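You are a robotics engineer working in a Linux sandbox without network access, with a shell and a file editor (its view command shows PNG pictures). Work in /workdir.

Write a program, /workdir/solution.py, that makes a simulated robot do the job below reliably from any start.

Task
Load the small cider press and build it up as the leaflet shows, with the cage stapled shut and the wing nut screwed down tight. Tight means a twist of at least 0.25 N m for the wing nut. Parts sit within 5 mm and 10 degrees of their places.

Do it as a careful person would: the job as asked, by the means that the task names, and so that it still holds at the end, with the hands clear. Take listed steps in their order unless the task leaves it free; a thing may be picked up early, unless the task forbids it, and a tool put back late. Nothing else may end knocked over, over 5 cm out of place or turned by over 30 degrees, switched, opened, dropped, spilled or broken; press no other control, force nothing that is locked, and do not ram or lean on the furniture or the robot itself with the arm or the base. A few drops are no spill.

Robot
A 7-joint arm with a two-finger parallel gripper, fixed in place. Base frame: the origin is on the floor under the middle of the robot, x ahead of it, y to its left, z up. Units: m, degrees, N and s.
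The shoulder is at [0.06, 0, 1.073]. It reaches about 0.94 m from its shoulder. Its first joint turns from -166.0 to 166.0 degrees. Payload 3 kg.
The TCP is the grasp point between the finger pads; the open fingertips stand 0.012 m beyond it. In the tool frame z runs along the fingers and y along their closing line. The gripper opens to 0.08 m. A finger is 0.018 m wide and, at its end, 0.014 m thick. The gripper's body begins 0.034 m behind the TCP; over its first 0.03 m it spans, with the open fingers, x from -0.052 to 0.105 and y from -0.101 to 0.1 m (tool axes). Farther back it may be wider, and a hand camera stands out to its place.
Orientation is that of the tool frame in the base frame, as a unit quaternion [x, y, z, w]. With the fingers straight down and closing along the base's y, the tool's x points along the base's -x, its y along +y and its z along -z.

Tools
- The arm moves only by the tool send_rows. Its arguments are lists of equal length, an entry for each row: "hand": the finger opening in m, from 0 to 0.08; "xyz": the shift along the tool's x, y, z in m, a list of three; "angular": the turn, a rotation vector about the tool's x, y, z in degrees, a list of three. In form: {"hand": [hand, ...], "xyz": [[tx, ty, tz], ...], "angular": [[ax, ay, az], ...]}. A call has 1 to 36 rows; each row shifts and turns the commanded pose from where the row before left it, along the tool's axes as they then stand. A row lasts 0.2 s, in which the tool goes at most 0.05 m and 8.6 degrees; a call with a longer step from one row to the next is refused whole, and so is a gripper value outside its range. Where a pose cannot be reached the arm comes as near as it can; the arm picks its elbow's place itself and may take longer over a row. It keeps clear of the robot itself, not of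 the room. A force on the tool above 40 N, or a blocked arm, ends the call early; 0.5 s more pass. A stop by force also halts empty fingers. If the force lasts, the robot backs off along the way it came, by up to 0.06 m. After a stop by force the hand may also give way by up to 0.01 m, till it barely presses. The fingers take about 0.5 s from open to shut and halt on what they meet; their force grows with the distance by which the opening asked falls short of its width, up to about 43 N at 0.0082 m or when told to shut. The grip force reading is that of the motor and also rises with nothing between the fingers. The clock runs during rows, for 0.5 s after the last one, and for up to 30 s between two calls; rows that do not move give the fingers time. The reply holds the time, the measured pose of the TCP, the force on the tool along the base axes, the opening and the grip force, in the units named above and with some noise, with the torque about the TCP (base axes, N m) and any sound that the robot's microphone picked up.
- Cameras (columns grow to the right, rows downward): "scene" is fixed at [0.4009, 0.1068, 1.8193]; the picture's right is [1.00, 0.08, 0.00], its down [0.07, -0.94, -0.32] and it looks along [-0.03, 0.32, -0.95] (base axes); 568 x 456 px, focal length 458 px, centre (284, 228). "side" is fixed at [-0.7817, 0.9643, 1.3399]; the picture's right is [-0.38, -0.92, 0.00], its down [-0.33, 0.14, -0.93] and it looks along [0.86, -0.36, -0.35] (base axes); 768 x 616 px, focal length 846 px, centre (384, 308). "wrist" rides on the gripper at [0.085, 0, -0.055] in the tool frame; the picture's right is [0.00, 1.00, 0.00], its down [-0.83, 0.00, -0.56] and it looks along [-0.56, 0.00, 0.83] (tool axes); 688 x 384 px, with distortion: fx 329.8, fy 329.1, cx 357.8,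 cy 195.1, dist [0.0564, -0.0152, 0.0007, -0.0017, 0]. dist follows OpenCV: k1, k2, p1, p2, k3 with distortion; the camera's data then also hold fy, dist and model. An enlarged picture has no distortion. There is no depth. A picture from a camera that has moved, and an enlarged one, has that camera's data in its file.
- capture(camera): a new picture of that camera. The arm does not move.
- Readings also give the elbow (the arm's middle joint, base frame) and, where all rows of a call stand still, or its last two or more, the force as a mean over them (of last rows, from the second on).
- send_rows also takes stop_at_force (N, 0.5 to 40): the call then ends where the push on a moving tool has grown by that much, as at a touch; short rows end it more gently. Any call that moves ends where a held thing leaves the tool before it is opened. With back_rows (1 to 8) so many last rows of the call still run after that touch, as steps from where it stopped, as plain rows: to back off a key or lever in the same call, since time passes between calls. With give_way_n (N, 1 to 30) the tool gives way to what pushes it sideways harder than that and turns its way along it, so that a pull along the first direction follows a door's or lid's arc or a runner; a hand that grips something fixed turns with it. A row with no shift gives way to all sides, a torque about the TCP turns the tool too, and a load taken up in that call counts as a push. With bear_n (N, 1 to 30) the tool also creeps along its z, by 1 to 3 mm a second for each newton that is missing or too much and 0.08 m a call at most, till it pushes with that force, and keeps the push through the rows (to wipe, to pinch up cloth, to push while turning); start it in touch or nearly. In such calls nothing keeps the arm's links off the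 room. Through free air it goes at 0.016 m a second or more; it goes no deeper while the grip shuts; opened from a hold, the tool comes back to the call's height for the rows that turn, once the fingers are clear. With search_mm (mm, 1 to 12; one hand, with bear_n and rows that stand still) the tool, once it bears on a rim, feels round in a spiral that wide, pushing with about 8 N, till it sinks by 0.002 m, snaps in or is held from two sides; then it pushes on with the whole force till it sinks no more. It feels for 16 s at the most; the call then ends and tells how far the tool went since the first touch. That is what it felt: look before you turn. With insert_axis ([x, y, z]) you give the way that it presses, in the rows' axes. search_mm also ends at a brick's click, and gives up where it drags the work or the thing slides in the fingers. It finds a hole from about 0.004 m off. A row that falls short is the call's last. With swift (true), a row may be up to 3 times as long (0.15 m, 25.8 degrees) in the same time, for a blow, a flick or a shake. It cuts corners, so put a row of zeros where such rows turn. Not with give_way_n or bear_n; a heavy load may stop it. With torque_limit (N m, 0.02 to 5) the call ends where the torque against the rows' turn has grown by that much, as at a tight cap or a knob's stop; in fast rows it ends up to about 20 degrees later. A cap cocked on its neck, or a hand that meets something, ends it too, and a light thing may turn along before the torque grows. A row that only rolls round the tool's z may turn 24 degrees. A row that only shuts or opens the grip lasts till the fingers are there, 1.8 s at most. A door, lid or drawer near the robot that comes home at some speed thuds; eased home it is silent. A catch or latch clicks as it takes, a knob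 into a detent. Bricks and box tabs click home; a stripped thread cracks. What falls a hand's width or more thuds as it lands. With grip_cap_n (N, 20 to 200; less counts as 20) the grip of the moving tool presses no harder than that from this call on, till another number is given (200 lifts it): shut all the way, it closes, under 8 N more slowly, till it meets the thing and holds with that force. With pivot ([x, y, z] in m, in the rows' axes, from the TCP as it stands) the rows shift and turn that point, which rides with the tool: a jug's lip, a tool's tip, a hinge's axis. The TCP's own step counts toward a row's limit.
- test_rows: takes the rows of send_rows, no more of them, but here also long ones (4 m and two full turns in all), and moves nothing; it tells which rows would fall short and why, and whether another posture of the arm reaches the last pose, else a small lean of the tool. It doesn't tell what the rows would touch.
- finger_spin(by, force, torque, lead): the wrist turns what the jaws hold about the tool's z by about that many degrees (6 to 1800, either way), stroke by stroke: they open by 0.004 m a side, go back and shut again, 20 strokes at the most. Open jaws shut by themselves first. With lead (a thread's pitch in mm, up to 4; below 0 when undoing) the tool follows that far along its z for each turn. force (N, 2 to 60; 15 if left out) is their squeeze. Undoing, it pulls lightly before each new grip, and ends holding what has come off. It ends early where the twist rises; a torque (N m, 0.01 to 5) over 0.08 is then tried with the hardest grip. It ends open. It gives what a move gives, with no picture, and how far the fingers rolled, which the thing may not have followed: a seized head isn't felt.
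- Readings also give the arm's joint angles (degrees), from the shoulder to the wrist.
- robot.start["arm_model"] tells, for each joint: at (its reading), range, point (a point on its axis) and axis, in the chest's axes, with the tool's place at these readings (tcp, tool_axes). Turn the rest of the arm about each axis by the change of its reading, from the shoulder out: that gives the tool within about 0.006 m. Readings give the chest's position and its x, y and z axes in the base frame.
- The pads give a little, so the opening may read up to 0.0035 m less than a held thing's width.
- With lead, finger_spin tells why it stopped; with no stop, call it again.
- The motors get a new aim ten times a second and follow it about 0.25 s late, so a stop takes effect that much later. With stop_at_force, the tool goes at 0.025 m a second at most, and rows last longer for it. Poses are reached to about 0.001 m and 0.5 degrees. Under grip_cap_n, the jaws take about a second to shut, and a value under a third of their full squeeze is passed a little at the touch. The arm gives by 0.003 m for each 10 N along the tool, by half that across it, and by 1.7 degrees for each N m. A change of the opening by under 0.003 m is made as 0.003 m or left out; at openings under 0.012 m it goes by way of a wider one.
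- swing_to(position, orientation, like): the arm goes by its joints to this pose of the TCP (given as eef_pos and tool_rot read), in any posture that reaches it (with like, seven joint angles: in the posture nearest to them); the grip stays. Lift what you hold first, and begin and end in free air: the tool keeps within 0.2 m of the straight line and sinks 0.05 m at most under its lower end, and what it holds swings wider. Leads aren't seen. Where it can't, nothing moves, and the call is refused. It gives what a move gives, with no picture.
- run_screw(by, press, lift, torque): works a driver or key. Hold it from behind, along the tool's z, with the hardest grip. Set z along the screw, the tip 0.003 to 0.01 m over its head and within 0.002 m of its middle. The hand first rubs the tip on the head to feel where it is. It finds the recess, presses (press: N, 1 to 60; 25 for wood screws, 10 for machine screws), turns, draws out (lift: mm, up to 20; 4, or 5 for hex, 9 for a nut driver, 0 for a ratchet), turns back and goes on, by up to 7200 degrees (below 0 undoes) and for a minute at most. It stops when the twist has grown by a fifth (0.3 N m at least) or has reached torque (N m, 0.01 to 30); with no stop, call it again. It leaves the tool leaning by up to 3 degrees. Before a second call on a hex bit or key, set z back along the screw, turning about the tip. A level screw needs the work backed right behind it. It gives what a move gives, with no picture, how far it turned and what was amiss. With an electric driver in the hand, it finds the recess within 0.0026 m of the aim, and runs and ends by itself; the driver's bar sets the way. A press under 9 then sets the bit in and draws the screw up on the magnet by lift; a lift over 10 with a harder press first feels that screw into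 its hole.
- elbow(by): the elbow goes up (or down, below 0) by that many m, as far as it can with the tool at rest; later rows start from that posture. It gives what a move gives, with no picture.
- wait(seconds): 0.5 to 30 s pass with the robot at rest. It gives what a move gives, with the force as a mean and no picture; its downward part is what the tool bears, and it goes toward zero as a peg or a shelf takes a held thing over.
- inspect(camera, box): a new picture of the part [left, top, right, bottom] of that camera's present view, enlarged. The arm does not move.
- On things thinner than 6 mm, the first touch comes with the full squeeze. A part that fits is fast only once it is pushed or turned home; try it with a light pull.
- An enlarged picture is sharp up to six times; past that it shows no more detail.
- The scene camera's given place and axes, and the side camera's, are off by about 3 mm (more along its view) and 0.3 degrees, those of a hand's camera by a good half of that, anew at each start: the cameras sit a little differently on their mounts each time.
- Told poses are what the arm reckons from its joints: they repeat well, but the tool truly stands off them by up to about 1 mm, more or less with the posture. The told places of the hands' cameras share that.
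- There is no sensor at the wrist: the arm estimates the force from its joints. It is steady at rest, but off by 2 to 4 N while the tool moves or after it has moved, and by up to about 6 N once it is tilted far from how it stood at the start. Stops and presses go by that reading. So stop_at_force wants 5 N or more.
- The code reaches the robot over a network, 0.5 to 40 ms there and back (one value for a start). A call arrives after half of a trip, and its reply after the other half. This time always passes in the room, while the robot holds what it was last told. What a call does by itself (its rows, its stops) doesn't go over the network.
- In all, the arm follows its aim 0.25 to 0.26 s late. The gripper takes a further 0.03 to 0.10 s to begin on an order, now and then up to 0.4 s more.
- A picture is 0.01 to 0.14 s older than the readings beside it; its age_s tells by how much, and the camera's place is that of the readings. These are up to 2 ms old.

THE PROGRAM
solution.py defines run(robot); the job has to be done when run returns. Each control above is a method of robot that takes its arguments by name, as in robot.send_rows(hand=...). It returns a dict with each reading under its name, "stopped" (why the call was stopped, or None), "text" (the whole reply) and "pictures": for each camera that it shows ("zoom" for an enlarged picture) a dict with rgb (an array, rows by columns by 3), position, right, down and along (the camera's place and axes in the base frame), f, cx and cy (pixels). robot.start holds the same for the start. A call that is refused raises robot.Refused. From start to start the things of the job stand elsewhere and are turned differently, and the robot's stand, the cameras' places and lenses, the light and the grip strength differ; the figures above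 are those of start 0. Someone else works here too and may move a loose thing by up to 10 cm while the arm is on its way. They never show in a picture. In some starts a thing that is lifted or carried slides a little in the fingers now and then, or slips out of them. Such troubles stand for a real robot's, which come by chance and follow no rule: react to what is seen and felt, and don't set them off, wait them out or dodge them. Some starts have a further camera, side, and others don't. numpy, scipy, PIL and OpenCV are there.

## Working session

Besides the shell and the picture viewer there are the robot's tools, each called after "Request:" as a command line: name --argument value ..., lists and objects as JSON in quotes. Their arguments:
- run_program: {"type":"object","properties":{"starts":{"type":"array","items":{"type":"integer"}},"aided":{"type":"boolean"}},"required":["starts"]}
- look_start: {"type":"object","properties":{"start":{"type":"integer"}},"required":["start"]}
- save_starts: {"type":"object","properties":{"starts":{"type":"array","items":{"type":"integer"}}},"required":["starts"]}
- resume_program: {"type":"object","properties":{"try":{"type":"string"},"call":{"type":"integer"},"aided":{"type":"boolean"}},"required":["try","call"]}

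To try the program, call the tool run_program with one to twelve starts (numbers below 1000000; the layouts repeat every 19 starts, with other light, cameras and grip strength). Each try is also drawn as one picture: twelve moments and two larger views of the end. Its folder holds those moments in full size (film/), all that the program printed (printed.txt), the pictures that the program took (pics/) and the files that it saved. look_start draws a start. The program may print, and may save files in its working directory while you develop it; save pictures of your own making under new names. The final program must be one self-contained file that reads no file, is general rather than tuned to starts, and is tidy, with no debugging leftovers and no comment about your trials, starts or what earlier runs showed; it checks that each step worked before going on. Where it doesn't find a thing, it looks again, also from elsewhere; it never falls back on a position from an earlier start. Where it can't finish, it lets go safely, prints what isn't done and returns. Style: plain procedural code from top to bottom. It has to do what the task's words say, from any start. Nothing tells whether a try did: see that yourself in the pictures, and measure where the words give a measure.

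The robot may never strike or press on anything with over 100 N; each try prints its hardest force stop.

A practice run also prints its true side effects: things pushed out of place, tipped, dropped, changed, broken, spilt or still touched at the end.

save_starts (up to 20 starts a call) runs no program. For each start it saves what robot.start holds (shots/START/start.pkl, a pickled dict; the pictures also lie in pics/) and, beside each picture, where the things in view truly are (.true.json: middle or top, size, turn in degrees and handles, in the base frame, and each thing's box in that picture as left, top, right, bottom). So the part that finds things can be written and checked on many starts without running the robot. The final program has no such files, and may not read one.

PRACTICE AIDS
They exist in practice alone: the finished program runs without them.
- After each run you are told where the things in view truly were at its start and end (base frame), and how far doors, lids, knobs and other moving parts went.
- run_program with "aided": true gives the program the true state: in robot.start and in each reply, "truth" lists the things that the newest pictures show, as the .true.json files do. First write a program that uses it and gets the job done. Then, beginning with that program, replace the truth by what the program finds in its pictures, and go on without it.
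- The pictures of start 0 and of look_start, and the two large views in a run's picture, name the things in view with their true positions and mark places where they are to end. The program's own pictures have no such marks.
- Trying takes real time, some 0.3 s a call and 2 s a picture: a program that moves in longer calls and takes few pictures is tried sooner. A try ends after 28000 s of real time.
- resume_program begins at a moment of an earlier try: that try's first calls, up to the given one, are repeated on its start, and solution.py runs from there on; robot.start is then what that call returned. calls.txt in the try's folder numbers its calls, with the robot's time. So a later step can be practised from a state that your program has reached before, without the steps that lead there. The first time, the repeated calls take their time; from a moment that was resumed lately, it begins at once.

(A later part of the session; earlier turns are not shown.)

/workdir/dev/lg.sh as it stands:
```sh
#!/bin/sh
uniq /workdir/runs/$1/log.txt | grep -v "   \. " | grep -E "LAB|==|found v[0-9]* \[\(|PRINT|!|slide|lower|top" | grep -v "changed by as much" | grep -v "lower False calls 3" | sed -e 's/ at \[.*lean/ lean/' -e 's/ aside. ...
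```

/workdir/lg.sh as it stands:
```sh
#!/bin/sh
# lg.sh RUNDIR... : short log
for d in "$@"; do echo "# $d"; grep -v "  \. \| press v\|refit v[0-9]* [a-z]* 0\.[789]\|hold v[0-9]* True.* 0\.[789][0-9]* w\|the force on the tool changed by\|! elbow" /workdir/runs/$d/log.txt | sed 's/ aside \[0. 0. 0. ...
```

```bash
cd /workdir && cat src/h_handle.py src/i_run.py
```

```text
# ---------------------------------------------------------------- picking up and setting down

GRIP = dict(bundle=25)
FITS_TO = dict(cage='cage', staple='cage', board='cage', block='board')
NUDGES = [(0, 0, 0), (0, 0, 0), (0, 1.5, 0), (0, -1.5, 0), (1.8, 0, 0), (-1.8, 0, 0)]
DOWN_WITHIN = dict(bundle=2, cage=1.5, staple=3.3, board=2, block=2.5, plate=3.3, nut=3.3)  # mm above its place, at the first try


def rise(w, height):
    """Go straight up, with care while the fingers are still beside something."""
    top = raised(w['aim'], height)
    return move(w, [raised(w['aim'], min(height, 0.025))], 0.006, stop_at_force=15) and (height <= 0.025 or move(w, [top], 0.02))


def holding(w):
    """Whether the fingers still hold their part. If they don't, it is taken as lost below them."""
    thing = w['held']
    if thing and (w['width'] < 0.4 * thing['grasp']['width'] or 'left the tool' in str(w['stopped'])):
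        pose = w['tool'] @ thing['in_hand']
        thing.update(pose=shift(*pose[:2, 3], BENCH) @ turn(z=yaw_of(pose)), lost=True)
        w.update(held=None, dropped=True)
        set_fingers(w, 0.03)
    return w['held'] is not None


def reach_for(w, pick):
    """Bring the open fingers round a part, looking twice on the way. Returns False if it has moved or something is in the way."""
    thing, planned = pick['thing'], tool_for(pick)
    if not travel(w, raised(planned, 0.07)):
        pick['grasp']['cost'] += 2
        return False
    set_fingers(w, pick['opening'])
    for height in (0.028, 0):
        if not find_near(w, wrist_view(w), thing):
            pick['grasp']['cost'] += 2 * fallen(thing)
            return False
        distance, angle = apart(planned, tool_for(pick))
        if distance > 0.007 or angle > 7:
            return False
        if not move(w, [raised(tool_for(pick), max(height, 0.022)), raised(tool_for(pick), height)], 0.005, stop_at_force=12):
            pick['grasp']['cost'] += 2
            thing['lost'] = w['dropped']
            return False
    settle(w)
    return True


def roll_block(block):
    """Take a block to lie a quarter turn further round: its 18 and 20 mm sides look alike, but the fingers tell them apart."""
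    centre, foot = shift(*SHAPES['block']['middle']), lowest([body(block)])
    block['pose'] = block['pose'] @ centre @ turn(y=-90 if down_of(block)[0] > 0.5 else 90) @ inverse(centre)
    block['pose'] = raised(block['pose'], foot - lowest([body(block)]))


def pick_up(w, pick):
    """Grip a part and lift it. Returns False, with empty fingers, if that fails."""
    thing, grasp = pick['thing'], pick['grasp']
    if reach_for(w, pick):
        set_fingers(w, 0, grip_cap_n=GRIP.get(thing['kind'], 200))
        unsure = thing['kind'] == 'block' and (w['dropped'] or fallen(thing))
        if unsure and (w['width'] > 0.0184) != (grasp['width'] > 0.019) and w['width'] > 0.015:
            roll_block(thing)
        elif abs(w['width'] - grasp['width']) < 0.005:
            thing.update(in_hand=inverse(w['tool']) @ gripped(thing, grasp, pick['skew']), grasp=grasp, placed=False)
            thing['in_hand'][1, 3] = inverse(grasp['pose'])[1, 3]
            w['held'] = thing
            way = [shift(*pick['aside'] * share) @ raised(w['aim'], 0.003) for share in (0, 1)]
            move(w, way + [raised(way[-1], 0.03)], 0.006)
            if holding(w):
                see_hold(w, wrist_view(w))
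            return holding(w)
        else:
            grasp['cost'] += 1
            thing['lost'] = True
        set_fingers(w, pick['opening'])
    rise(w, max(0.005, tool_for(pick)[2, 3] + 0.07 - w['aim'][2, 3]))
    return False


def adapted(w, kind, goal):
    """A part's goal in the press, made to suit the parts that it fits to as they were seen. A staple has some play in its eyes."""
    poses = [inverse(goal) @ thing['pose'] for thing in w['things'] if thing['kind'] == FITS_TO.get(kind) and thing.get('placed')]
    if kind in ('staple', 'block'):
        x, y = (EYE_X, EYE_Y) if kind == 'staple' else (PLACES['block'][0], 25)
        ends = [min(apply(pose, np.array([[-x, y, 0], [x, y, 0]]) * MM), key=lambda p: abs(p[0])) for pose in poses]
        low, high = sorted(ends, key=lambda p: p[1])
        middle, (across, along, _) = (low + high) / 2, high - low
        angle = -np.degrees(np.arctan2(across, along))
        if kind == 'staple':
            return goal @ shift(*middle[:2]) @ turn(z=angle - np.clip(angle / 2, -3, 3))
        return goal @ shift(middle[0]) @ turn(z=angle)
    if kind == 'board':
        cage = min(poses, key=lambda pose: abs(yaw_of(pose)))
        return goal @ shift(0.7 * cage[0, 3], 0.5 * cage[1, 3] + 0.5 * MM)
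    return set_down_pose(w, kind, goal) @ shift(0.6 * poses[0][0, 3] if poses else 0)


def lower(w, goal_now, way, at_press):
    """Carry the held part along a way in, to the pose that goal_now gives, till it bears.

    Where it bears too soon, it is lifted, looked at and tried again a little
    to one side. Returns whether it got all the way down.
    """
    thing = w['held']

    def tool_at(offset, nudge=(0, 0, 0)):
        goal = goal_now()
        return shift(*turn(z=yaw_of(goal))[:3, :3] @ np.add(offset, nudge) * MM) @ goal @ inverse(thing['in_hand'])

    for attempt, nudge in enumerate(NUDGES):
        for _ in range(3):
            if not (travel(w, tool_at(way[0])) and holding(w)):
                return False
            view = wrist_view(w)
            if not see_hold(w, view) and at_press:
                return False
            if at_press:
                see_press(w, view, FITS_TO.get(thing['kind']))
            distance, angle = apart(w['aim'], tool_at(way[0]))
            if distance < 0.006 and angle < 6:
                break
        top = tool_at(way[0])
        if clearance([(HAND, tool_at((0, 0, 0)))], obstacles_of(w)) < 0.001:
            return False
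        if move(w, [tool_at(offset, nudge) for offset in way], 0.004, stop_at_force=10):
            settle(w)
            move(w, [tool_at((*way[-1][:2], -3), nudge)], 0.0025, stop_at_force=8)
        if not holding(w):
            return False
        above = (w['tool'] - tool_at((0, 0, 0)))[2, 3]
        if above < (DOWN_WITHIN[thing['kind']] + 0.3 * attempt + (0 if at_press else 12 if thing['grasp']['pinch'] else 3)) * MM:
            if at_press and thing['kind'] == 'cage':
                move(w, [tool_at((0, 0, max(above, 0) / MM + 0.4))], 0.001, stop_at_force=8)
            return True
        move(w, [raised(w['aim'], 0.004), top], 0.005, stop_at_force=15)
    return False


def let_go(w, rolls=False):
    """Open the fingers and take the hand up, first drawing it back if the part is to roll over or lies above the fingers."""
    thing = w['held']
    thing['pose'], w['held'] = w['tool'] @ thing['in_hand'], None
    opening = roll_opening(thing['kind'], w['width']) if rolls else release_opening(w['width'])
    if rolls and bench_room(w['aim'], opening) < 0.001:
        send(w, [raised(w['aim'], 0.002 - bench_room(w['aim'], opening))])
    set_fingers(w, opening)
    if rolls:
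        move(w, [w['aim'] @ shift(z=-DRAW_BACK)], 0.004, stop_at_force=12)
    elif thing['grasp']['pinch']:
        ways = [w['aim'] @ shift(z=-back) for back in (0, 0.01, 0.02, 0.03, 0.045)]
        clear = [tool for tool in ways if column_room(gripper(tool, w['opening'] + 0.002), [body(thing)], 0.001, 0.001) >= 0.001]
        move(w, (clear + ways[-1:])[:1], 0.005, stop_at_force=12)
    rise(w, 0.07)


def put_at_edge(w, tool):
    """Stand the held bundle on the bench's edge. The lower finger feels for that edge, starting from a pose just beyond it."""
    thing = w['held']
    if not (travel(w, raised(tool, 0.09)) and holding(w)):
        return
    if move(w, [raised(tool, 0.005)], 0.006, stop_at_force=10) and not move(w, [w['aim'] @ shift(z=0.025)], 0.003, stop_at_force=7):
        free = w['aim'] @ shift(z=-0.001)
        move(w, [free, raised(free, -0.006)], 0.002, stop_at_force=6)
        if holding(w):
            thing.update(pose=w['tool'] @ thing['in_hand'], lost=True)
            w['held'] = None
            set_fingers(w, 0.075)
    move(w, [w['aim'] @ shift(z=-0.005 if holding(w) else -0.035)], 0.005, stop_at_force=12)
    rise(w, 0.09)


def put_on_bench(w, spot):
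    """Set the held part down at a pose outside the press. Returns whether the hand is empty."""
    thing = w['held']
    if hangs_over(spot @ inverse(thing['in_hand'])):
        put_at_edge(w, spot @ inverse(thing['in_hand']))
    elif lower(w, lambda: spot, WAYS_IN['staple'] if thing['kind'] == 'staple' else [(0, 0, 22), (0, 0, 6)], False):
        rolls = thing['grasp']['pinch'] and comes_to_rest(thing['kind'], -spot[2:3, :3])[0] @ -spot[2, :3] < 0.99
        let_go(w, rolls)
        thing.update(pose=spot, lost=rolls)
        if not rolls:
            find_near(w, wrist_view(w), thing)
    return not holding(w)


def slide_out(w, thing):
    """Push or draw a part that cannot be gripped where it lies into the open. Returns whether there is a way to."""
    slide = plan_slide(w, thing) if on_bench(w, thing) else None
    if slide is None or not travel(w, raised(slide[0], 0.09)):
        return False
    first, way, drawn = slide
    set_fingers(w, 0)
    ready = move(w, [raised(first, 0.004 * drawn)], 0.006, stop_at_force=10)
    if ready and (not drawn or not move(w, [raised(first, -0.007)], 0.002, stop_at_force=6)):
        first = raised(w['aim'], -0.002 * drawn)
        move(w, [first, shift(*way) @ first], 0.005, stop_at_force=12)
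        if not drawn:
            move(w, [shift(*-0.004 * unit(way)) @ w['aim']], 0.004)
    rise(w, 0.09)
    set_fingers(w, 0.03)
    thing['lost'] = w['dropped'] = True
    return True


def present_grasp(w):
    return dict(w['held']['grasp'], pose=inverse(w['held']['in_hand']))


def put_in_press(w):
    """Put the held part into a free place and see that it sits there. Returns whether the hand is empty."""
    thing, kind, grasp = w['held'], w['held']['kind'], w['held']['grasp']
    distance, angle = apart(grasp['pose'], inverse(thing['in_hand']))
    held_by = grasp if distance < 0.003 and angle < 4.5 else present_grasp(w)
    goal = best_goal(w, thing, held_by, free_places(w, kind), state_of(w['chain'], w['aim'], w['joints']))[1]
    if goal is None:
        return False
    place = inverse(w['press']['pose']) @ goal
    if not lower(w, lambda: adapted(w, kind, w['press']['pose'] @ place), WAYS_IN[kind], True):
        grasp['cost'] += 1
        return not holding(w)
    let_go(w)
    thing.update(pose=adapted(w, kind, w['press']['pose'] @ place), placed=kind != 'nut')
    if kind == 'nut':
        return True
    view = wrist_view(w)
    see_press(w, view)
    thing['lost'] = not shows(w, view, thing, 0.18)
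    thing['placed'] = not thing['lost'] and sits_at(thing, w['press']['pose'] @ place)
    return True


# ---------------------------------------------------------------- the wing nut

PITCH, NUT_SEAT = 1.75 * MM, (FLOOR + 135) * MM
TWIST = 0.6  # as the arm reads it; well over what is asked, since the reading is rough
LEAD = 30  # the fingers take the hub this far round towards the wings, which they push once the hub slips


def see_nut(w, nut):
    """Open the fingers wide of the wings and place the nut on the spindle. Returns how far it stands above the plate."""
    set_fingers(w, 0.068)
    view = wrist_view(w)
    see_press(w, view)
    shape, others = SHAPES['nut'], others_in_view(w, nut)
    black = (likeness(view, 'nut') - 0.3) * ~silhouette(view, view['hand'])
    poses = [shift(*w['press']['pose'][:2, 3], nut['pose'][2, 3]) @ turn(z=yaw_of(nut['pose']) + angle) for angle in range(-90, 90, 3)]
    pose = max(poses, key=lambda pose: black[silhouette(view, [(shape, pose)])].sum())
    nut['pose'] = fit(view, shape, pose, others, (0.3, 0.3, 2, 0.01, 0.01, 2), SPREADS[1:])
    nut['lost'] = edge_support(view, *body(nut), others) < 0.4
    return nut['pose'][2, 3] - BENCH - NUT_SEAT


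def grip_nut(w, nut):
    """Roll the open hand back round the nut, to where a stroke begins, and close it. Returns whether it holds the hub."""
    back = (w['joints'][6] + yaw_of(w['aim']) - yaw_of(nut['pose']) + LEAD - FIRST_ROLL + 45) % 180 + FIRST_ROLL - 45 - w['joints'][6]
    tool = tool_pose(apply(nut['pose'], [0, 0, 0.016]), yaw_of(w['aim']))
    send(w, [tool @ turn(z=angle) for angle in np.linspace(0, back, int(abs(back) / 22) + 2)])
    settle(w)
    set_fingers(w, 0)
    return abs(w['width'] - 0.026) < 0.005


def tighten(w, idle):
    """Turn on in small steps, reading the twist at rest. Returns whether the nut is tight."""
    for _ in range(10):
        send(w, [w['aim'] @ turn(z=2.5)] * 3)
        if w['moment'][2] - idle > TWIST:
            return True
    return False


def screw_down(w, nut):
    """Run the nut, which has been set on the spindle, down in half turns and tighten it."""
    point, idle, tight = apply(nut['pose'], [0, 0, 0.016]), [0.0], False
    tool = tool_pose(point, bearing(w['chain'], point)[0] + 225)
    require(travel(w, raised(tool, 0.05)), 'the wing nut cannot be reached')
    set_fingers(w, 0.068)
    move(w, [tool], 0.008, stop_at_force=12)
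    for _ in range(26):
        gap = see_nut(w, nut)
        if tight or nut['lost']:
            break
        if not grip_nut(w, nut):
            continue
        in_hand, near = inverse(w['tool']) @ nut['pose'], gap < 0.0014
        start = raised(w['aim'], -0.001 if gap > 0.0095 else 0)  # a light push, for the thread to take
        angles = np.arange(0, LAST_ROLL - w['joints'][6], 5 if near else 15)[1:]
        if send(w, [start @ turn(z=angle) @ shift(z=PITCH * angle / 360) for angle in angles], torque_limit=0.45):
            idle.append(w['moment'][2])
        elif gap < 0.003:
            tight = tighten(w, np.median(idle))
        nut['pose'] = w['tool'] @ in_hand
    nut['placed'] = tight and gap < 0.002 and not nut['lost']
    rise(w, 0.07)
    require(nut['placed'] or nut['lost'], 'the wing nut is not tight')


# ---------------------------------------------------------------- the job

def shift_part(w, pick, spot=None):
    """Pick a part up and put it into the press, or at a spot on the bench if one is given or the press won't take it."""
    thing, origin = pick['thing'], shift(*pick['aside']) @ pick['thing']['pose']
    if not pick_up(w, pick) or (spot is None and put_in_press(w)):
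        return
    thing['moves'] = thing.get('moves', 0) + 1
    if spot is not None and put_on_bench(w, spot):
        return
    spot = spot_on_bench(w, thing, present_grasp(w)) if on_bench(w, thing) or thing['kind'] != 'staple' else None
    require(put_on_bench(w, origin if spot is None else spot), f"a {thing['kind']} cannot be set down")


def move_aside(w, thing, most=np.inf):
    """Move a part to where it is better taken from, if there is a pick that costs no more than most. Returns whether there is."""
    for _ in range(4):
        pick = best_pick(w, thing, 1.5)
        if not pick or pick['cost'] > most:
            break
        spot = spot_on_bench(w, thing, pick['grasp'])
        if spot is not None:
            shift_part(w, pick, spot)
            return True
        pick['grasp']['cost'] += 2
    return False


def free_part(w, thing):
    """Bring a part that cannot go straight into the press into the open, or else its neighbours away from it. Returns whether there is a way."""
    distances = [(np.linalg.norm(middle_of(other) - middle_of(thing)), other) for other in loose(w) if other is not thing and on_bench(w, other)]
    near = [other for distance, other in sorted(distances, key=lambda d: d[0]) if distance < 0.16 and other.get('moves', 0) < 2]
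    return move_aside(w, thing) or slide_out(w, thing) or any(move_aside(w, other) for other in near)


def next_step(w, kind):
    """Do one thing towards putting a part of this kind into the press. One that has fallen goes first, as it may be in the way."""
    for thing in loose(w, ORDER[3:]) if kind in ORDER[:2] else []:
        near = np.linalg.norm((middle_of(thing) - w['press']['pose'][:3, 3])[:2]) < 0.33
        if near and not best_pick(built_up_to(w, thing['kind']), thing, 8) and move_aside(w, thing):
            return
    things, places = [thing for thing in loose(w, [kind]) if thing.get('fell')] or loose(w, [kind]), free_places(w, kind)
    if kind == 'nut' and np.linalg.norm(middle_of(things[0]) - apply(places[0], SHAPES['nut']['middle'])) < 0.012:
        screw_down(w, things[0])
        return
    pick = plan_direct(w, things, places, TIPS if kind == 'staple' else TIPS[:1])
    if pick and kind != 'staple' and pick['cost'] > 3 and not pick['thing'].get('moves'):
        needless = pick['cost'] - min([cost for cost, _ in best_placings(w, pick['thing'], places)], default=np.inf)
        if needless > 2.5 and move_aside(w, pick['thing'], needless - 2):
            return
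    if pick:
        shift_part(w, pick)
    else:
        things.sort(key=lambda thing: thing.get('moves', 0))
        if not any(free_part(w, thing) for thing in things if kind != 'staple' or fallen(thing) or thing.get('fell')):
            w['doubts'] += 1
            require(w['doubts'] < 4, f'no {kind} can be reached')
            for thing in things:
                thing['lost'] = True


def build(w):
    for kind in ORDER:
        for _ in range(20):
            if missing_kinds(w) or any(thing.get('lost') for thing in w['things']):
                look_round(w)
            if not free_places(w, kind):
                break
            require(kind not in missing_kinds(w), f'a {kind} is not to be found')
            next_step(w, kind)
        require(not free_places(w, kind), f'a {kind} is not in its place')


def new_world(robot):
    start = robot.start
    w = dict(robot=robot, chain=arm_chain(start), lens=start['pictures'], things=[], grasps={}, held=None, opening=0.08, doubts=0, dropped=False,
             mount_error=dict(scene=np.eye(4), wrist=np.eye(4)))
    read_arm(w, start)
    w.update(aim=w['tool'], mount=inverse(w['tool']) @ camera_pose(start['pictures']['wrist']))
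    return w


def stand_clear(w):
    """Set down what the hand may still hold, and take the hand up."""
    if holding(w):
        spot = spot_on_bench(w, w['held'], present_grasp(w))
        if spot is None or not put_on_bench(w, spot):
            move(w, [raised(w['aim'], BENCH - w['aim'][2, 3])], 0.005, stop_at_force=8)
            if holding(w):
                let_go(w)
    elif w['opening'] == 0:
        set_fingers(w, release_opening(w['width']))
    rise(w, max(0.01, BENCH + 0.3 - w['aim'][2, 3]))


def run(robot):
    w = new_world(robot)
    try:
        survey(w)
        build(w)
        print('The press is built up and the wing nut is tight.')
    except Exception as trouble:  # whatever ends the job, the hand is left empty and clear
        left = [kind for kind in ORDER if sum(thing['kind'] == kind and bool(thing.get('placed')) for thing in w['things']) < COUNTS[kind]]
        print(f"Not done: {trouble}. Still to be fitted: {', '.join(left)}.")
    stand_clear(w)
```

```bash
cd /workdir && dev/lg.sh 075_start3 | tail -70; echo ------; dev/lg.sh 075_start12 | tail -70
```

```text
[180 327s] slide (array([ 33., 122.,   0.]), True, 'tilt', 40)
[187 337s] == look round ['staple']
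[191 341s] found v39 [('staple', [0.413, 0.462, 0.762], 137, None)]
[191 350s] == slide staple [0.413, 0.462, 0.762]
[191 356s] slide None
[191 356s] == look round ['staple']
[198 375s] found v42 [('staple', [0.426, 0.478, 0.745], -1, None)]
[198 376s] == slide staple [0.426, 0.478, 0.745]
[198 380s] slide (array([-27., 102.,   0.]), True, 'tilt', 28)
[207 399s] == look round ['staple']
[217 416s] found v45 [('staple', [0.426, 0.477, 0.745], 52, None)]
[217 418s] == slide staple [0.426, 0.477, 0.745]
[217 423s] slide (array([-27., 102.,   0.]), True, 'tilt', 28)
[227 440s] == look round ['staple']
[237 456s] found v48 [('staple', [0.426, 0.476, 0.745], 101, None)]
[237 457s] == slide staple [0.426, 0.476, 0.745]
[237 463s] slide (array([-27., 102.,   0.]), True, 'tilt', 28)
[249 487s] == look round ['staple']
[260 504s] found v51 [('staple', [0.425, 0.476, 0.745], 99, None)]
[260 506s] == slide staple [0.425, 0.476, 0.745]
[260 512s] slide (array([-27., 102.,   0.]), True, 'tilt', 28)
[272 532s] == look round ['staple']
[283 549s] found v54 [('staple', [0.424, 0.476, 0.745], 3, None)]
[283 551s] == slide staple [0.424, 0.476, 0.745]
[283 556s] slide (array([-27., 102.,   0.]), True, 'tilt', 28)
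[295 578s] == look round ['staple']
[306 597s] found v57 [('staple', [0.424, 0.475, 0.745], 172, None)]
[306 598s] == slide staple [0.424, 0.475, 0.745]
[306 607s] slide (array([-27., 102.,   0.]), True, 'tilt', 28)
[316 624s] == look round ['staple']
[326 640s] found v60 [('staple', [0.424, 0.474, 0.745], 98, None)]
[326 642s] == slide staple [0.424, 0.474, 0.745]
[326 654s] slide (array([-27., 102.,   0.]), True, 'tilt', 28)
[337 676s] == look round ['staple']
[348 693s] found v63 [('staple', [0.424, 0.474, 0.745], 104, None)]
[348 694s] == slide staple [0.424, 0.474, 0.745]
[348 702s] slide (array([-27., 102.,   0.]), True, 'tilt', 28)
[358 720s] == look round ['staple']
[368 736s] found v66 [('staple', [0.423, 0.472, 0.745], -7, None)]
[368 738s] == slide staple [0.423, 0.472, 0.745]
[368 745s] slide (array([-27., 102.,   0.]), True, 'tilt', 28)
[379 768s] == look round ['staple']
[390 786s] found v69 [('staple', [0.423, 0.473, 0.745], -14, None)]
[390 787s] == slide staple [0.423, 0.473, 0.745]
[390 794s] slide (array([-61.,  61.,   0.]), True, 'tilt', 40)
[398 815s] == look round ['staple']
[406 828s] found v72 [('staple', [0.423, 0.473, 0.745], -34, None)]
[406 830s] == slide staple [0.423, 0.473, 0.745]
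[406 839s] slide (array([-61.,  61.,   0.]), True, 'tilt', 40)
[414 858s] == look round ['staple']
[422 871s] found v75 [('staple', [0.424, 0.472, 0.745], 85, None)]
[422 873s] == slide staple [0.424, 0.472, 0.745]
[422 880s] slide (array([-27., 102.,   0.]), True, 'tilt', 28)
[434 904s] == look round ['staple']
[445 922s] found v78 [('staple', [0.422, 0.478, 0.745], -10, None)]
[445 923s] == slide staple [0.422, 0.478, 0.745]
[445 929s] slide (array([-61.,  61.,   0.]), True, 'tilt', 40)
[453 946s] == look round ['staple']
[457 951s] found v79 [('staple', [0.423, 0.478, 0.745], -4, None)]
[459 956s] == slide staple [0.421, 0.479, 0.745]
[459 960s] slide (array([-61.,  61.,   0.]), True, 'tilt', 40)
[467 974s] == look round ['staple']
[471 979s] found v81 [('staple', [0.422, 0.477, 0.745], -86, None)]
[473 984s] == slide staple [0.421, 0.478, 0.745]
[473 989s] slide (array([-61.,  61.,   0.]), True, 'tilt', 40)
[481 1004s] == look round ['staple']
[489 1017s] found v85 [('staple', [0.423, 0.476, 0.745], 106, None)]
[489 1018s] == slide staple [0.423, 0.476, 0.745]
[489 1024s] slide (array([-27., 102.,   0.]), True, 'tilt', 28)
[501 1049s] PRINT Not done: a staple is not in its place. Still to be fitted: staple, board, block, plate, nut.
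------
[116 209s] found v24 [('cage', [0.42, 0.709, 0.771], -137, None)]
[116 219s] == pick cage [0.42, 0.709, 0.771] lean 24 skew (0, 0) cost 1.7
[125 272s] == bench [0.17 0.59]
[143 303s] lower True calls 18
[147 309s] == look round ['cage']
[153 320s] found v29 [('cage', [0.176, 0.612, 0.786], 1, None)]
[153 322s] == pick cage [0.176, 0.612, 0.786] lean 45 skew (0, 0) cost 1.6
[177 357s] PRINT cage True [-1.4 -0.  -0. ] 0.2
[177 357s] == pick staple [0.11, 0.734, 0.768] lean 0 skew (0, 0) cost 0.2
[190 376s] LAB drop staple row 11 of 29 from press 153 height 112
[191 377s]   ! send_rows {} ['heard: thud']
[193 379s] == look round ['staple']
[196 381s] found v38 [('staple', [0.314, 0.47, 0.754], -133, None)]
[196 383s] == slide staple [0.314, 0.47, 0.754]
[196 387s] slide (array([-83., -22.,   0.]), True, 'tilt', 40)
[204 405s] == look round ['staple']
[208 411s] found v39 [('staple', [0.303, 0.459, 0.745], -114, None)]
[208 413s] == pick staple [0.303, 0.459, 0.745] lean 38 skew (35, 0) cost 17.3
[220 428s] == look round ['staple']
[224 434s] found v42 [('staple', [0.302, 0.457, 0.745], -45, None)]
[224 436s] == pick staple [0.302, 0.457, 0.745] lean 31 skew (35, 0) cost 17.1
[234 447s] == look round ['staple']
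[238 452s] found v45 [('staple', [0.302, 0.456, 0.745], -121, None)]
[238 454s] == pick staple [0.302, 0.456, 0.745] lean 45 skew (35, 0) cost 17.1
[244 462s] == look round ['staple']
[248 467s] found v47 [('staple', [0.302, 0.456, 0.745], -17, None)]
[248 469s] == pick staple [0.302, 0.456, 0.745] lean 24 skew (35, 0) cost 17.1
[260 483s] == look round ['staple']
[264 488s] found v50 [('staple', [0.302, 0.454, 0.745], -56, None)]
[264 490s] == pick staple [0.302, 0.454, 0.745] lean 31 skew (35, 0) cost 17.3
[275 503s] == look round ['staple']
[279 508s] found v53 [('staple', [0.301, 0.453, 0.745], -89, None)]
[279 509s] == pick staple [0.301, 0.453, 0.745] lean 38 skew (35, 0) cost 17.0
[290 522s] == look round ['staple']
[294 527s] found v56 [('staple', [0.3, 0.451, 0.745], -55, None)]
[294 528s] == pick staple [0.3, 0.451, 0.745] lean 24 skew (35, 0) cost 17.2
[304 541s] == look round ['staple']
[308 546s] found v59 [('staple', [0.3, 0.449, 0.745], -37, None)]
[308 547s] == pick staple [0.3, 0.449, 0.745] lean 31 skew (35, 0) cost 17.8
[320 561s] == look round ['staple']
[324 567s] found v62 [('staple', [0.299, 0.447, 0.745], -75, None)]
[324 568s] == pick staple [0.299, 0.447, 0.745] lean 24 skew (35, 0) cost 17.8
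[335 580s] == look round ['staple']
[339 586s] found v65 [('staple', [0.299, 0.445, 0.745], -18, None)]
[339 588s] == pick staple [0.299, 0.445, 0.745] lean 38 skew (35, 0) cost 18.0
[351 601s] == look round ['staple']
[355 606s] found v68 [('staple', [0.298, 0.443, 0.745], -65, None)]
[355 608s] == pick staple [0.298, 0.443, 0.745] lean 45 skew (35, 0) cost 18.1
[367 621s] == look round ['staple']
[371 626s] found v71 [('staple', [0.298, 0.442, 0.745], -43, None)]
[371 628s] == pick staple [0.298, 0.442, 0.745] lean 31 skew (35, 0) cost 18.8
[383 641s] == look round ['staple']
[387 647s] found v74 [('staple', [0.298, 0.44, 0.745], -47, None)]
[387 650s] == pick staple [0.298, 0.44, 0.745] lean 24 skew (35, 0) cost 19.0
[399 664s] == look round ['staple']
[403 669s] found v77 [('staple', [0.297, 0.44, 0.745], -39, None)]
[403 671s] == pick staple [0.297, 0.44, 0.745] lean 38 skew (35, 0) cost 19.0
[415 686s] == look round ['staple']
[419 691s] found v80 [('staple', [0.296, 0.438, 0.745], -19, None)]
[419 692s] == pick staple [0.296, 0.438, 0.745] lean 45 skew (35, 0) cost 19.1
[430 705s] == look round ['staple']
[434 711s] found v83 [('staple', [0.296, 0.438, 0.745], -28, None)]
[434 712s] == pick staple [0.296, 0.438, 0.745] lean 24 skew (35, 0) cost 19.7
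[444 726s] == look round ['staple']
[448 731s] found v86 [('staple', [0.296, 0.436, 0.745], -35, None)]
[448 732s] == pick staple [0.296, 0.436, 0.745] lean 31 skew (35, 0) cost 19.8
[456 743s] == look round ['staple']
[460 748s] found v89 [('staple', [0.296, 0.436, 0.745], -36, None)]
[460 749s] == pick staple [0.296, 0.436, 0.745] lean 38 skew (35, 0) cost 20.0
[471 762s] PRINT Not done: a staple is not in its place. Still to be fitted: staple, board, block, plate, nut.
```

```bash
cd /workdir && cat dev/trace.py dev/p_all.py dev/x_slip.py dev/t60.py
```

```text
# ---- development trace (not part of the final program)
import pickle as _pk, time as _tm, os as _os, traceback as _tb
_log = open('log.txt', 'w', buffering=1); _T0 = _tm.time(); _S = dict(n=0, v=0, w=None, depth=0)
np.set_printoptions(precision=2, suppress=True, linewidth=200)
def _L(*a): print(f"[{_S['n']} {_tm.time() - _T0:.0f}s]", *a, file=_log)
_print = print
def print(*a, **k):
    if 'file' in k: return _print(*a, **k)
    _L('PRINT', *a)
    if a[0] not in ORDER: _print(*a, **k)
def _d(a, b):
    e = inverse(a) @ b; return f"{np.round(e[:3, 3] / MM, 1)} {np.round(rotation_of(e), 1)}"
class _Rob:
    def __init__(s, r): s.r = r; s.start = r.start; s.Refused = r.Refused
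    def __getattr__(s, name):
        def f(**k):
            _S['n'] += 1; out = getattr(s.r, name)(**k)
            if out.get('truth'): _S['truth'] = out['truth']
            if name not in ('inspect', 'capture'):
                t = out['text']; extra = [l for l in t.split('\n') if l.split(':')[0] not in ('time_s', 'eef_pos', 'tool_rot', 'force', 'moment', 'grip_width', 'gripper_force', 'joint angles', 'elbow', 'chest position', 'chest axes', 'mean force', "joints allow a turn about the tool's z of")]
                extra = [l.split('; the commanded')[0][:150] for l in extra if not l.startswith(('stops so far', 'hardest press'))]
                if extra: _L('  !', name, {a: b for a, b in k.items() if a not in ('hand', 'xyz', 'angular')}, extra)
                _S['t'] = out.get('time_s')
            return out
        return f
def _state(w): return {k: v for k, v in w.items() if k not in ('robot', 'grasps')}
def _wrap(name, before=None, after=None):
    g = globals()
    if name not in g: return
    f = g[name]
    def h(*a, **k):
        c = before(*a, **k) if before else None
        r = f(*a, **k)
        if after: after(r, c, *a, **k)
        return r
    g[name] = h
def _keep(r, c, w, *a, **k):
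    _S['v'] += 1; r['id'] = _S['v']
    d = {k: v for k, v in r.items() if k not in ('log', 'hand', 'rgb')}; d['width'] = w['width']
    d['things'] = [dict(t) for t in w['things']]; d['held'] = [i for i, t in enumerate(w['things']) if t is w['held']]
    d['png'] = cv2.imencode('.png', r['rgb'])[1]; _pk.dump(d, open(f"v{_S['v']:03d}.pkl", 'wb'))
_wrap('wrist_view', None, _keep); _wrap('scene_view', None, _keep)
_wrap('refit', lambda w, v, t, *a, **k: t['pose'], lambda r, c, w, v, t, *a, **k: _L('refit', 'v%d' % v['id'], t['kind'], round(r, 2), _d(c, t['pose'])))
_wrap('see_hold', lambda w, v: w['held']['in_hand'], lambda r, c, w, v: _L('hold', 'v%d' % v['id'], r, _d(np.eye(4), w['held']['in_hand'] @ inverse(c)), round(edge_support(v, SHAPES[w['held']['kind']], v['tool'] @ w['held']['in_hand']), 2), 'w', w['width']))
_wrap('see_press', lambda w, v, k=None: [(t, t['pose']) for t in w['things'] if t is w['press'] or (t['kind'] == k and t.get('placed'))], lambda r, c, w, v, k=None: _L('press', 'v%d' % v['id'], [_d(p, t['pose']) for t, p in c]))
_wrap('travel', None, lambda r, c, w, *a, **k: r or _pk.dump((_state(w), a), open(f"fail{_S['n']:03d}.pkl", 'wb')) or _L('travel failed', w['joints'], _d(a[0], w['tool'])))
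def _snap(w, tag): _pk.dump(_state(w), open(f"w{_S['n']:03d}.pkl", 'wb')); _L('==', tag, 't', _S.get('t'))
_wrap('pick_up', lambda w, p: _snap(w, f"pick {p['thing']['kind']} {middle_of(p['thing']).round(3).tolist()} at {(p['grasp']['pose'][:3, 3] / MM).round()} lean {p['grasp']['lean']} skew {p['skew']} cost {p['cost']:.1f} aside {p['aside'] / MM}"))
_wrap('send', None, lambda r, c, w, poses, opening=None, **k: _L('  . %d rows' % len(poses), 'err', ((w['tool'] - poses[-1])[:3, 3] / MM).round(1), round(apart(w['tool'], poses[-1])[1], 1), 'z %.1f' % ((w['tool'][2, 3] - BENCH) / MM), 'F', w['force'], 'M', w['moment'], 'w', w['width'], 'q', w['joints'].round().astype(int)))
_wrap('set_elbow', lambda w: (_S['n'], w['joints']), lambda r, c, w: _S['n'] > c[0] and _L('  . elbow', c[1].round().astype(int), w['joints'].round().astype(int), _d(w['aim'], w['tool'])))
_wrap('screw_down', lambda w, *a: _snap(w, 'screw'))
_wrap('see_nut', None, lambda r, c, w, nut: _L('nut gap', round(r / MM, 1), round(yaw_of(nut['pose']))))
_wrap('tighten', None, lambda r, c, w, idle: _L('tighten', r, idle))
_wrap('look_round', lambda w: _snap(w, 'look round %s' % [t['kind'] for t in w['things'] if t.get('lost')]))
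_wrap('find_missing', lambda w, *a: len(w['things']), lambda r, c, w, v, *a: c > 2 and _L('found', 'v%d' % v['id'], [(t['kind'], middle_of(t).round(3).tolist(), round(yaw_of(t['pose'])), t.get('placed')) for t in w['things'][c:]]))
_wrap('put_on_bench', lambda w, spot: _L('== bench', spot[:2, 3]))
_wrap('measure_press', None, lambda r, c, w: _L('survey', [t['kind'][:2] for t in w['things']], 'mount', _d(np.eye(4), w['mount_error']['wrist'])))
_wrap('sits_at', None, lambda r, c, t, place: _L('PRINT', t['kind'], r, ((inverse(place) @ t['pose'])[:3, 3] / MM).round(1), round(yaw_of(inverse(place) @ t['pose']), 1)))
_wrap('lower', lambda *a: _S['n'], lambda r, c, w, goal, way, at: (not r or _S['n'] - c > 14) and _L('lower', r, 'calls', _S['n'] - c))
def _tbwrap(name):
    f = globals()[name]
    def h(*a, **k):
        try: return f(*a, **k)
        except Exception: _L(_tb.format_exc()[-700:]); raise
    globals()[name] = h
_tbwrap('survey'); _tbwrap('build')
_run = run
def run(robot):
    try: _run(_Rob(robot))
    except Exception: _L(_tb.format_exc()); raise
    _L('end', _S.get('t'))
_wrap('plan_slide', lambda w, t: _snap(w, 'slide %s %s' % (t['kind'], middle_of(t).round(3).tolist())), lambda r, c, w, t: _L('slide', r and ((r[1] / MM).round(), r[2], 'tilt', round(180 - tilt_of(r[0])))))

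SLIP_P = 0.45


# ---- development: let parts fall on the way, at a random row
_slip = dict(rng=None, armed=False)
_SLIP_P, _SLIP_KINDS = globals().get('SLIP_P', 0.5), globals().get('SLIP_KINDS', ORDER)
_travel0, _send0, _pick0 = travel, send, pick_up
def pick_up(w, pick):
    if _slip['rng'] is None: _slip['rng'] = np.random.default_rng(int(abs(w['mount_error']['wrist'][0, 3]) * 1e9))
    ok = _pick0(w, pick); t = pick['thing']
    _slip['armed'] = ok and not t.get('tried') and t['kind'] in _SLIP_KINDS and _slip['rng'].random() < (0.1 if t.get('fell') else _SLIP_P)
    if ok: t['tried'] = True
    return ok
def travel(w, goal):
    _slip['in'] = True
    try: return _travel0(w, goal)
    finally: _slip['in'] = False
def send(w, poses, opening=None, **k):
    if not (_slip['armed'] and _slip.get('in') and w['held'] and len(poses) > 4): return _send0(w, poses, opening, **k)
    _slip['armed'] = False; n = int(_slip['rng'].integers(1, len(poses) - 1)); t = w['held']
    if not _send0(w, poses[:n], opening, **k): return False
    m = apply(w['tool'] @ t['in_hand'], SHAPES[t['kind']]['middle'])
    _L('LAB drop', t['kind'], 'row', n, 'of', len(poses), 'from press %.0f' % (np.linalg.norm((m - w['press']['pose'][:3, 3])[:2]) / MM), 'height %.0f' % (lowest(carried(w, w['tool'])[3:]) / MM))
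    _send0(w, poses[n:n + 1] * 2, min(.08, w['width'] + .014)); _send0(w, [w['aim']], 0)
    w['stopped'] = 'the held thing left the tool' if w['width'] < .004 else None
    return not w['stopped'] and _send0(w, poses[n + 1:], opening, **k)
def screw_down(w, nut):
    nut['placed'] = True; _L('LAB nut on spindle')
exec(open('/workdir/dev/load.py').read())
def vl(r,i):
    d=pickle.load(open(f'/workdir/runs/{r}/v{i:03d}.pkl','rb'));d['rgb']=cv2.imdecode(d['png'],1)
    d['log']=cv2.GaussianBlur(np.log(d['rgb'].astype(np.float32)+15),(0,0),0.7);d['hand']=fingers(d['tool'],d['width']) if 'tool' in d else []
    return d
if __name__=='__main__':
    save('a.png',[vdraw(vl(a.split(':')[0],int(a.split(':')[1]))) for a in sys.argv[1:]],3,.9)
```

```bash
cd /workdir && export OMP_NUM_THREADS=1 OPENBLAS_NUM_THREADS=1 && python3 dev/t60.py 075_start3:42 075_start3:48 075_start3:85 075_start12:39 075_start12:41 075_start12:89 && sed -n '/^\[198 /,/^\[217 /p' runs/075_start3/log.txt | cut -c1-190 | head -50
```

```text
[198 374s] refit v42 staple 0 [0. 0. 0.] [-0. -0.  0.]
[198 374s] refit v42 staple 0 [-0.  0.  0.] [-0. -0.  0.]
[198 374s] refit v42 staple 0.57 [-1.9 -0.3  0. ] [0.  0.  1.7]
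[198 375s] found v42 [('staple', [0.426, 0.478, 0.745], -1, None)]
[198 376s] == slide staple [0.426, 0.478, 0.745] t 323.4
[198 380s] slide (array([-27., 102.,   0.]), True, 'tilt', 28)
[200 388s]   . 38 rows err [-0.7  0.8  0.1] 0.2 z 113.2 F [-1.7  0.7 -0.1] M [-0.17 -0.13  0.  ] w 0.03 q [  49   43   10   85  -15   80 -191]
[201 389s]   . 1 rows err [-0.9  0.4 -0.8] 0.1 z 112.3 F [-1.73  0.35 -0.28] M [-0.07 -0.13  0.03] w 0.0 q [  49   43   10   85  -15   80 -190]
[202 391s]   . 15 rows err [-1.   0.2 -1.3] 0.1 z 25.8 F [-1.1  1.3  1. ] M [-0.12 -0.17  0.01] w 0.0 q [  50   52    8   83  -16   73 -190]
[203 393s]   ! send_rows {'stop_at_force': 6} ['stopped in row 6: the force on the tool changed by as much as was asked']
[203 393s]   . 6 rows err [-0.3  1.6  2.1] 0.1 z 18.2 F [-1.4  0.8  1. ] M [-0.13 -0.21 -0.06] w 0.0 q [  50   53    8   82  -16   72 -190]
[204 396s]   . 23 rows err [-0.3 -0.7  1.1] 0.2 z 17.3 F [-0.8 -0.6 -0.4] M [ 0.   -0.17 -0.18] w 0.0 q [  58   73   10   46  -15   90 -188]
[205 397s]   . 5 rows err [ 0.4 -0.2  1.3] 0.2 z 42.5 F [-0.3  0.3 -0.4] M [-0.09 -0.03 -0.12] w 0.0 q [  58   70   11   48  -15   91 -188]
[206 398s]   . 4 rows err [ 0.6 -0.7  0. ] 0.2 z 106.2 F [-1.9  1.9 -1.5] M [-0.26 -0.19 -0.07] w 0.0 q [  57   63   12   50  -15   95 -188]
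[207 399s]   . 1 rows err [ 0.6 -0.6  0.3] 0.2 z 106.5 F [-1.78  1.79 -1.52] M [-0.24 -0.15 -0.06] w 0.03 q [  57   63   12   50  -15   95 -188]
[207 399s] == look round ['staple'] t 354.4
[208 399s]   . 5 rows err [ 0.6 -0.6  0.6] 0.2 z 131.8 F [-1.9 -0.4 -2. ] M [-0.11 -0.12 -0.11] w 0.03 q [  57   61   12   50  -15   97 -188]
[209 400s]   . 2 rows err [ 0.6 -0.2  0.3] 0.2 z 160.3 F [-2.1  0.6 -1.8] M [-0.2  -0.26  0.04] w 0.03 q [  57   60   12   49  -15  100 -188]
[210 405s]   . 28 rows err [ 0.3 -0.3  0.8] 0.2 z 214.3 F [-0.6  0.1 -0.1] M [-0.15 -0.06  0.04] w 0.03 q [ 70  21 -19 108   7  68  -5]
[212 406s]   . elbow [ 70  21 -19 108   7  68  -5] [ 55  20  -2 108   1  68  -1] [-0.4 -0.  -0. ] [ 0.1 -0.1 -0.2]
[213 407s] refit v43 staple 0.47 [ 0.5 -7.1 -0. ] [ 0.  -0.  -0.1]
[213 407s] refit v43 staple 0.49 [ 1.1 10.3 -0. ] [ 0. -0. -0.]
[213 407s] refit v43 staple 0.68 [-0.2  6.3 -0. ] [-0.  -0.  -1.8]
[213 407s] found v43 []
[214 409s]   . 12 rows err [0.4 0.  0.3] 0.2 z 213.8 F [-0.1 -0.5 -1.5] M [-0.01 -0.13 -0.21] w 0.03 q [ 48  18   6 114 -22  51 -75]
[215 410s] refit v44 staple 0.49 [ 3.3 -1.2  0. ] [ 0.   0.  -9.2]
[215 410s] refit v44 staple 0 [-0.  0.  0.] [-0. -0.  0.]
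[215 411s] refit v44 staple 0.54 [-0.1 -0.3  0. ] [-0.  -0.  -1.9]
[215 411s] found v44 []
[216 415s]   . 23 rows err [-0.6  0.3  0.3] 0.4 z 213.8 F [ 0.9 -1.6  0.4] M [ 0.07 -0.12  0.01] w 0.03 q [ 60  18  -8 114  23  51  75]
[217 415s] refit v45 staple 0 [0. 0. 0.] [-0. -0.  0.]
```

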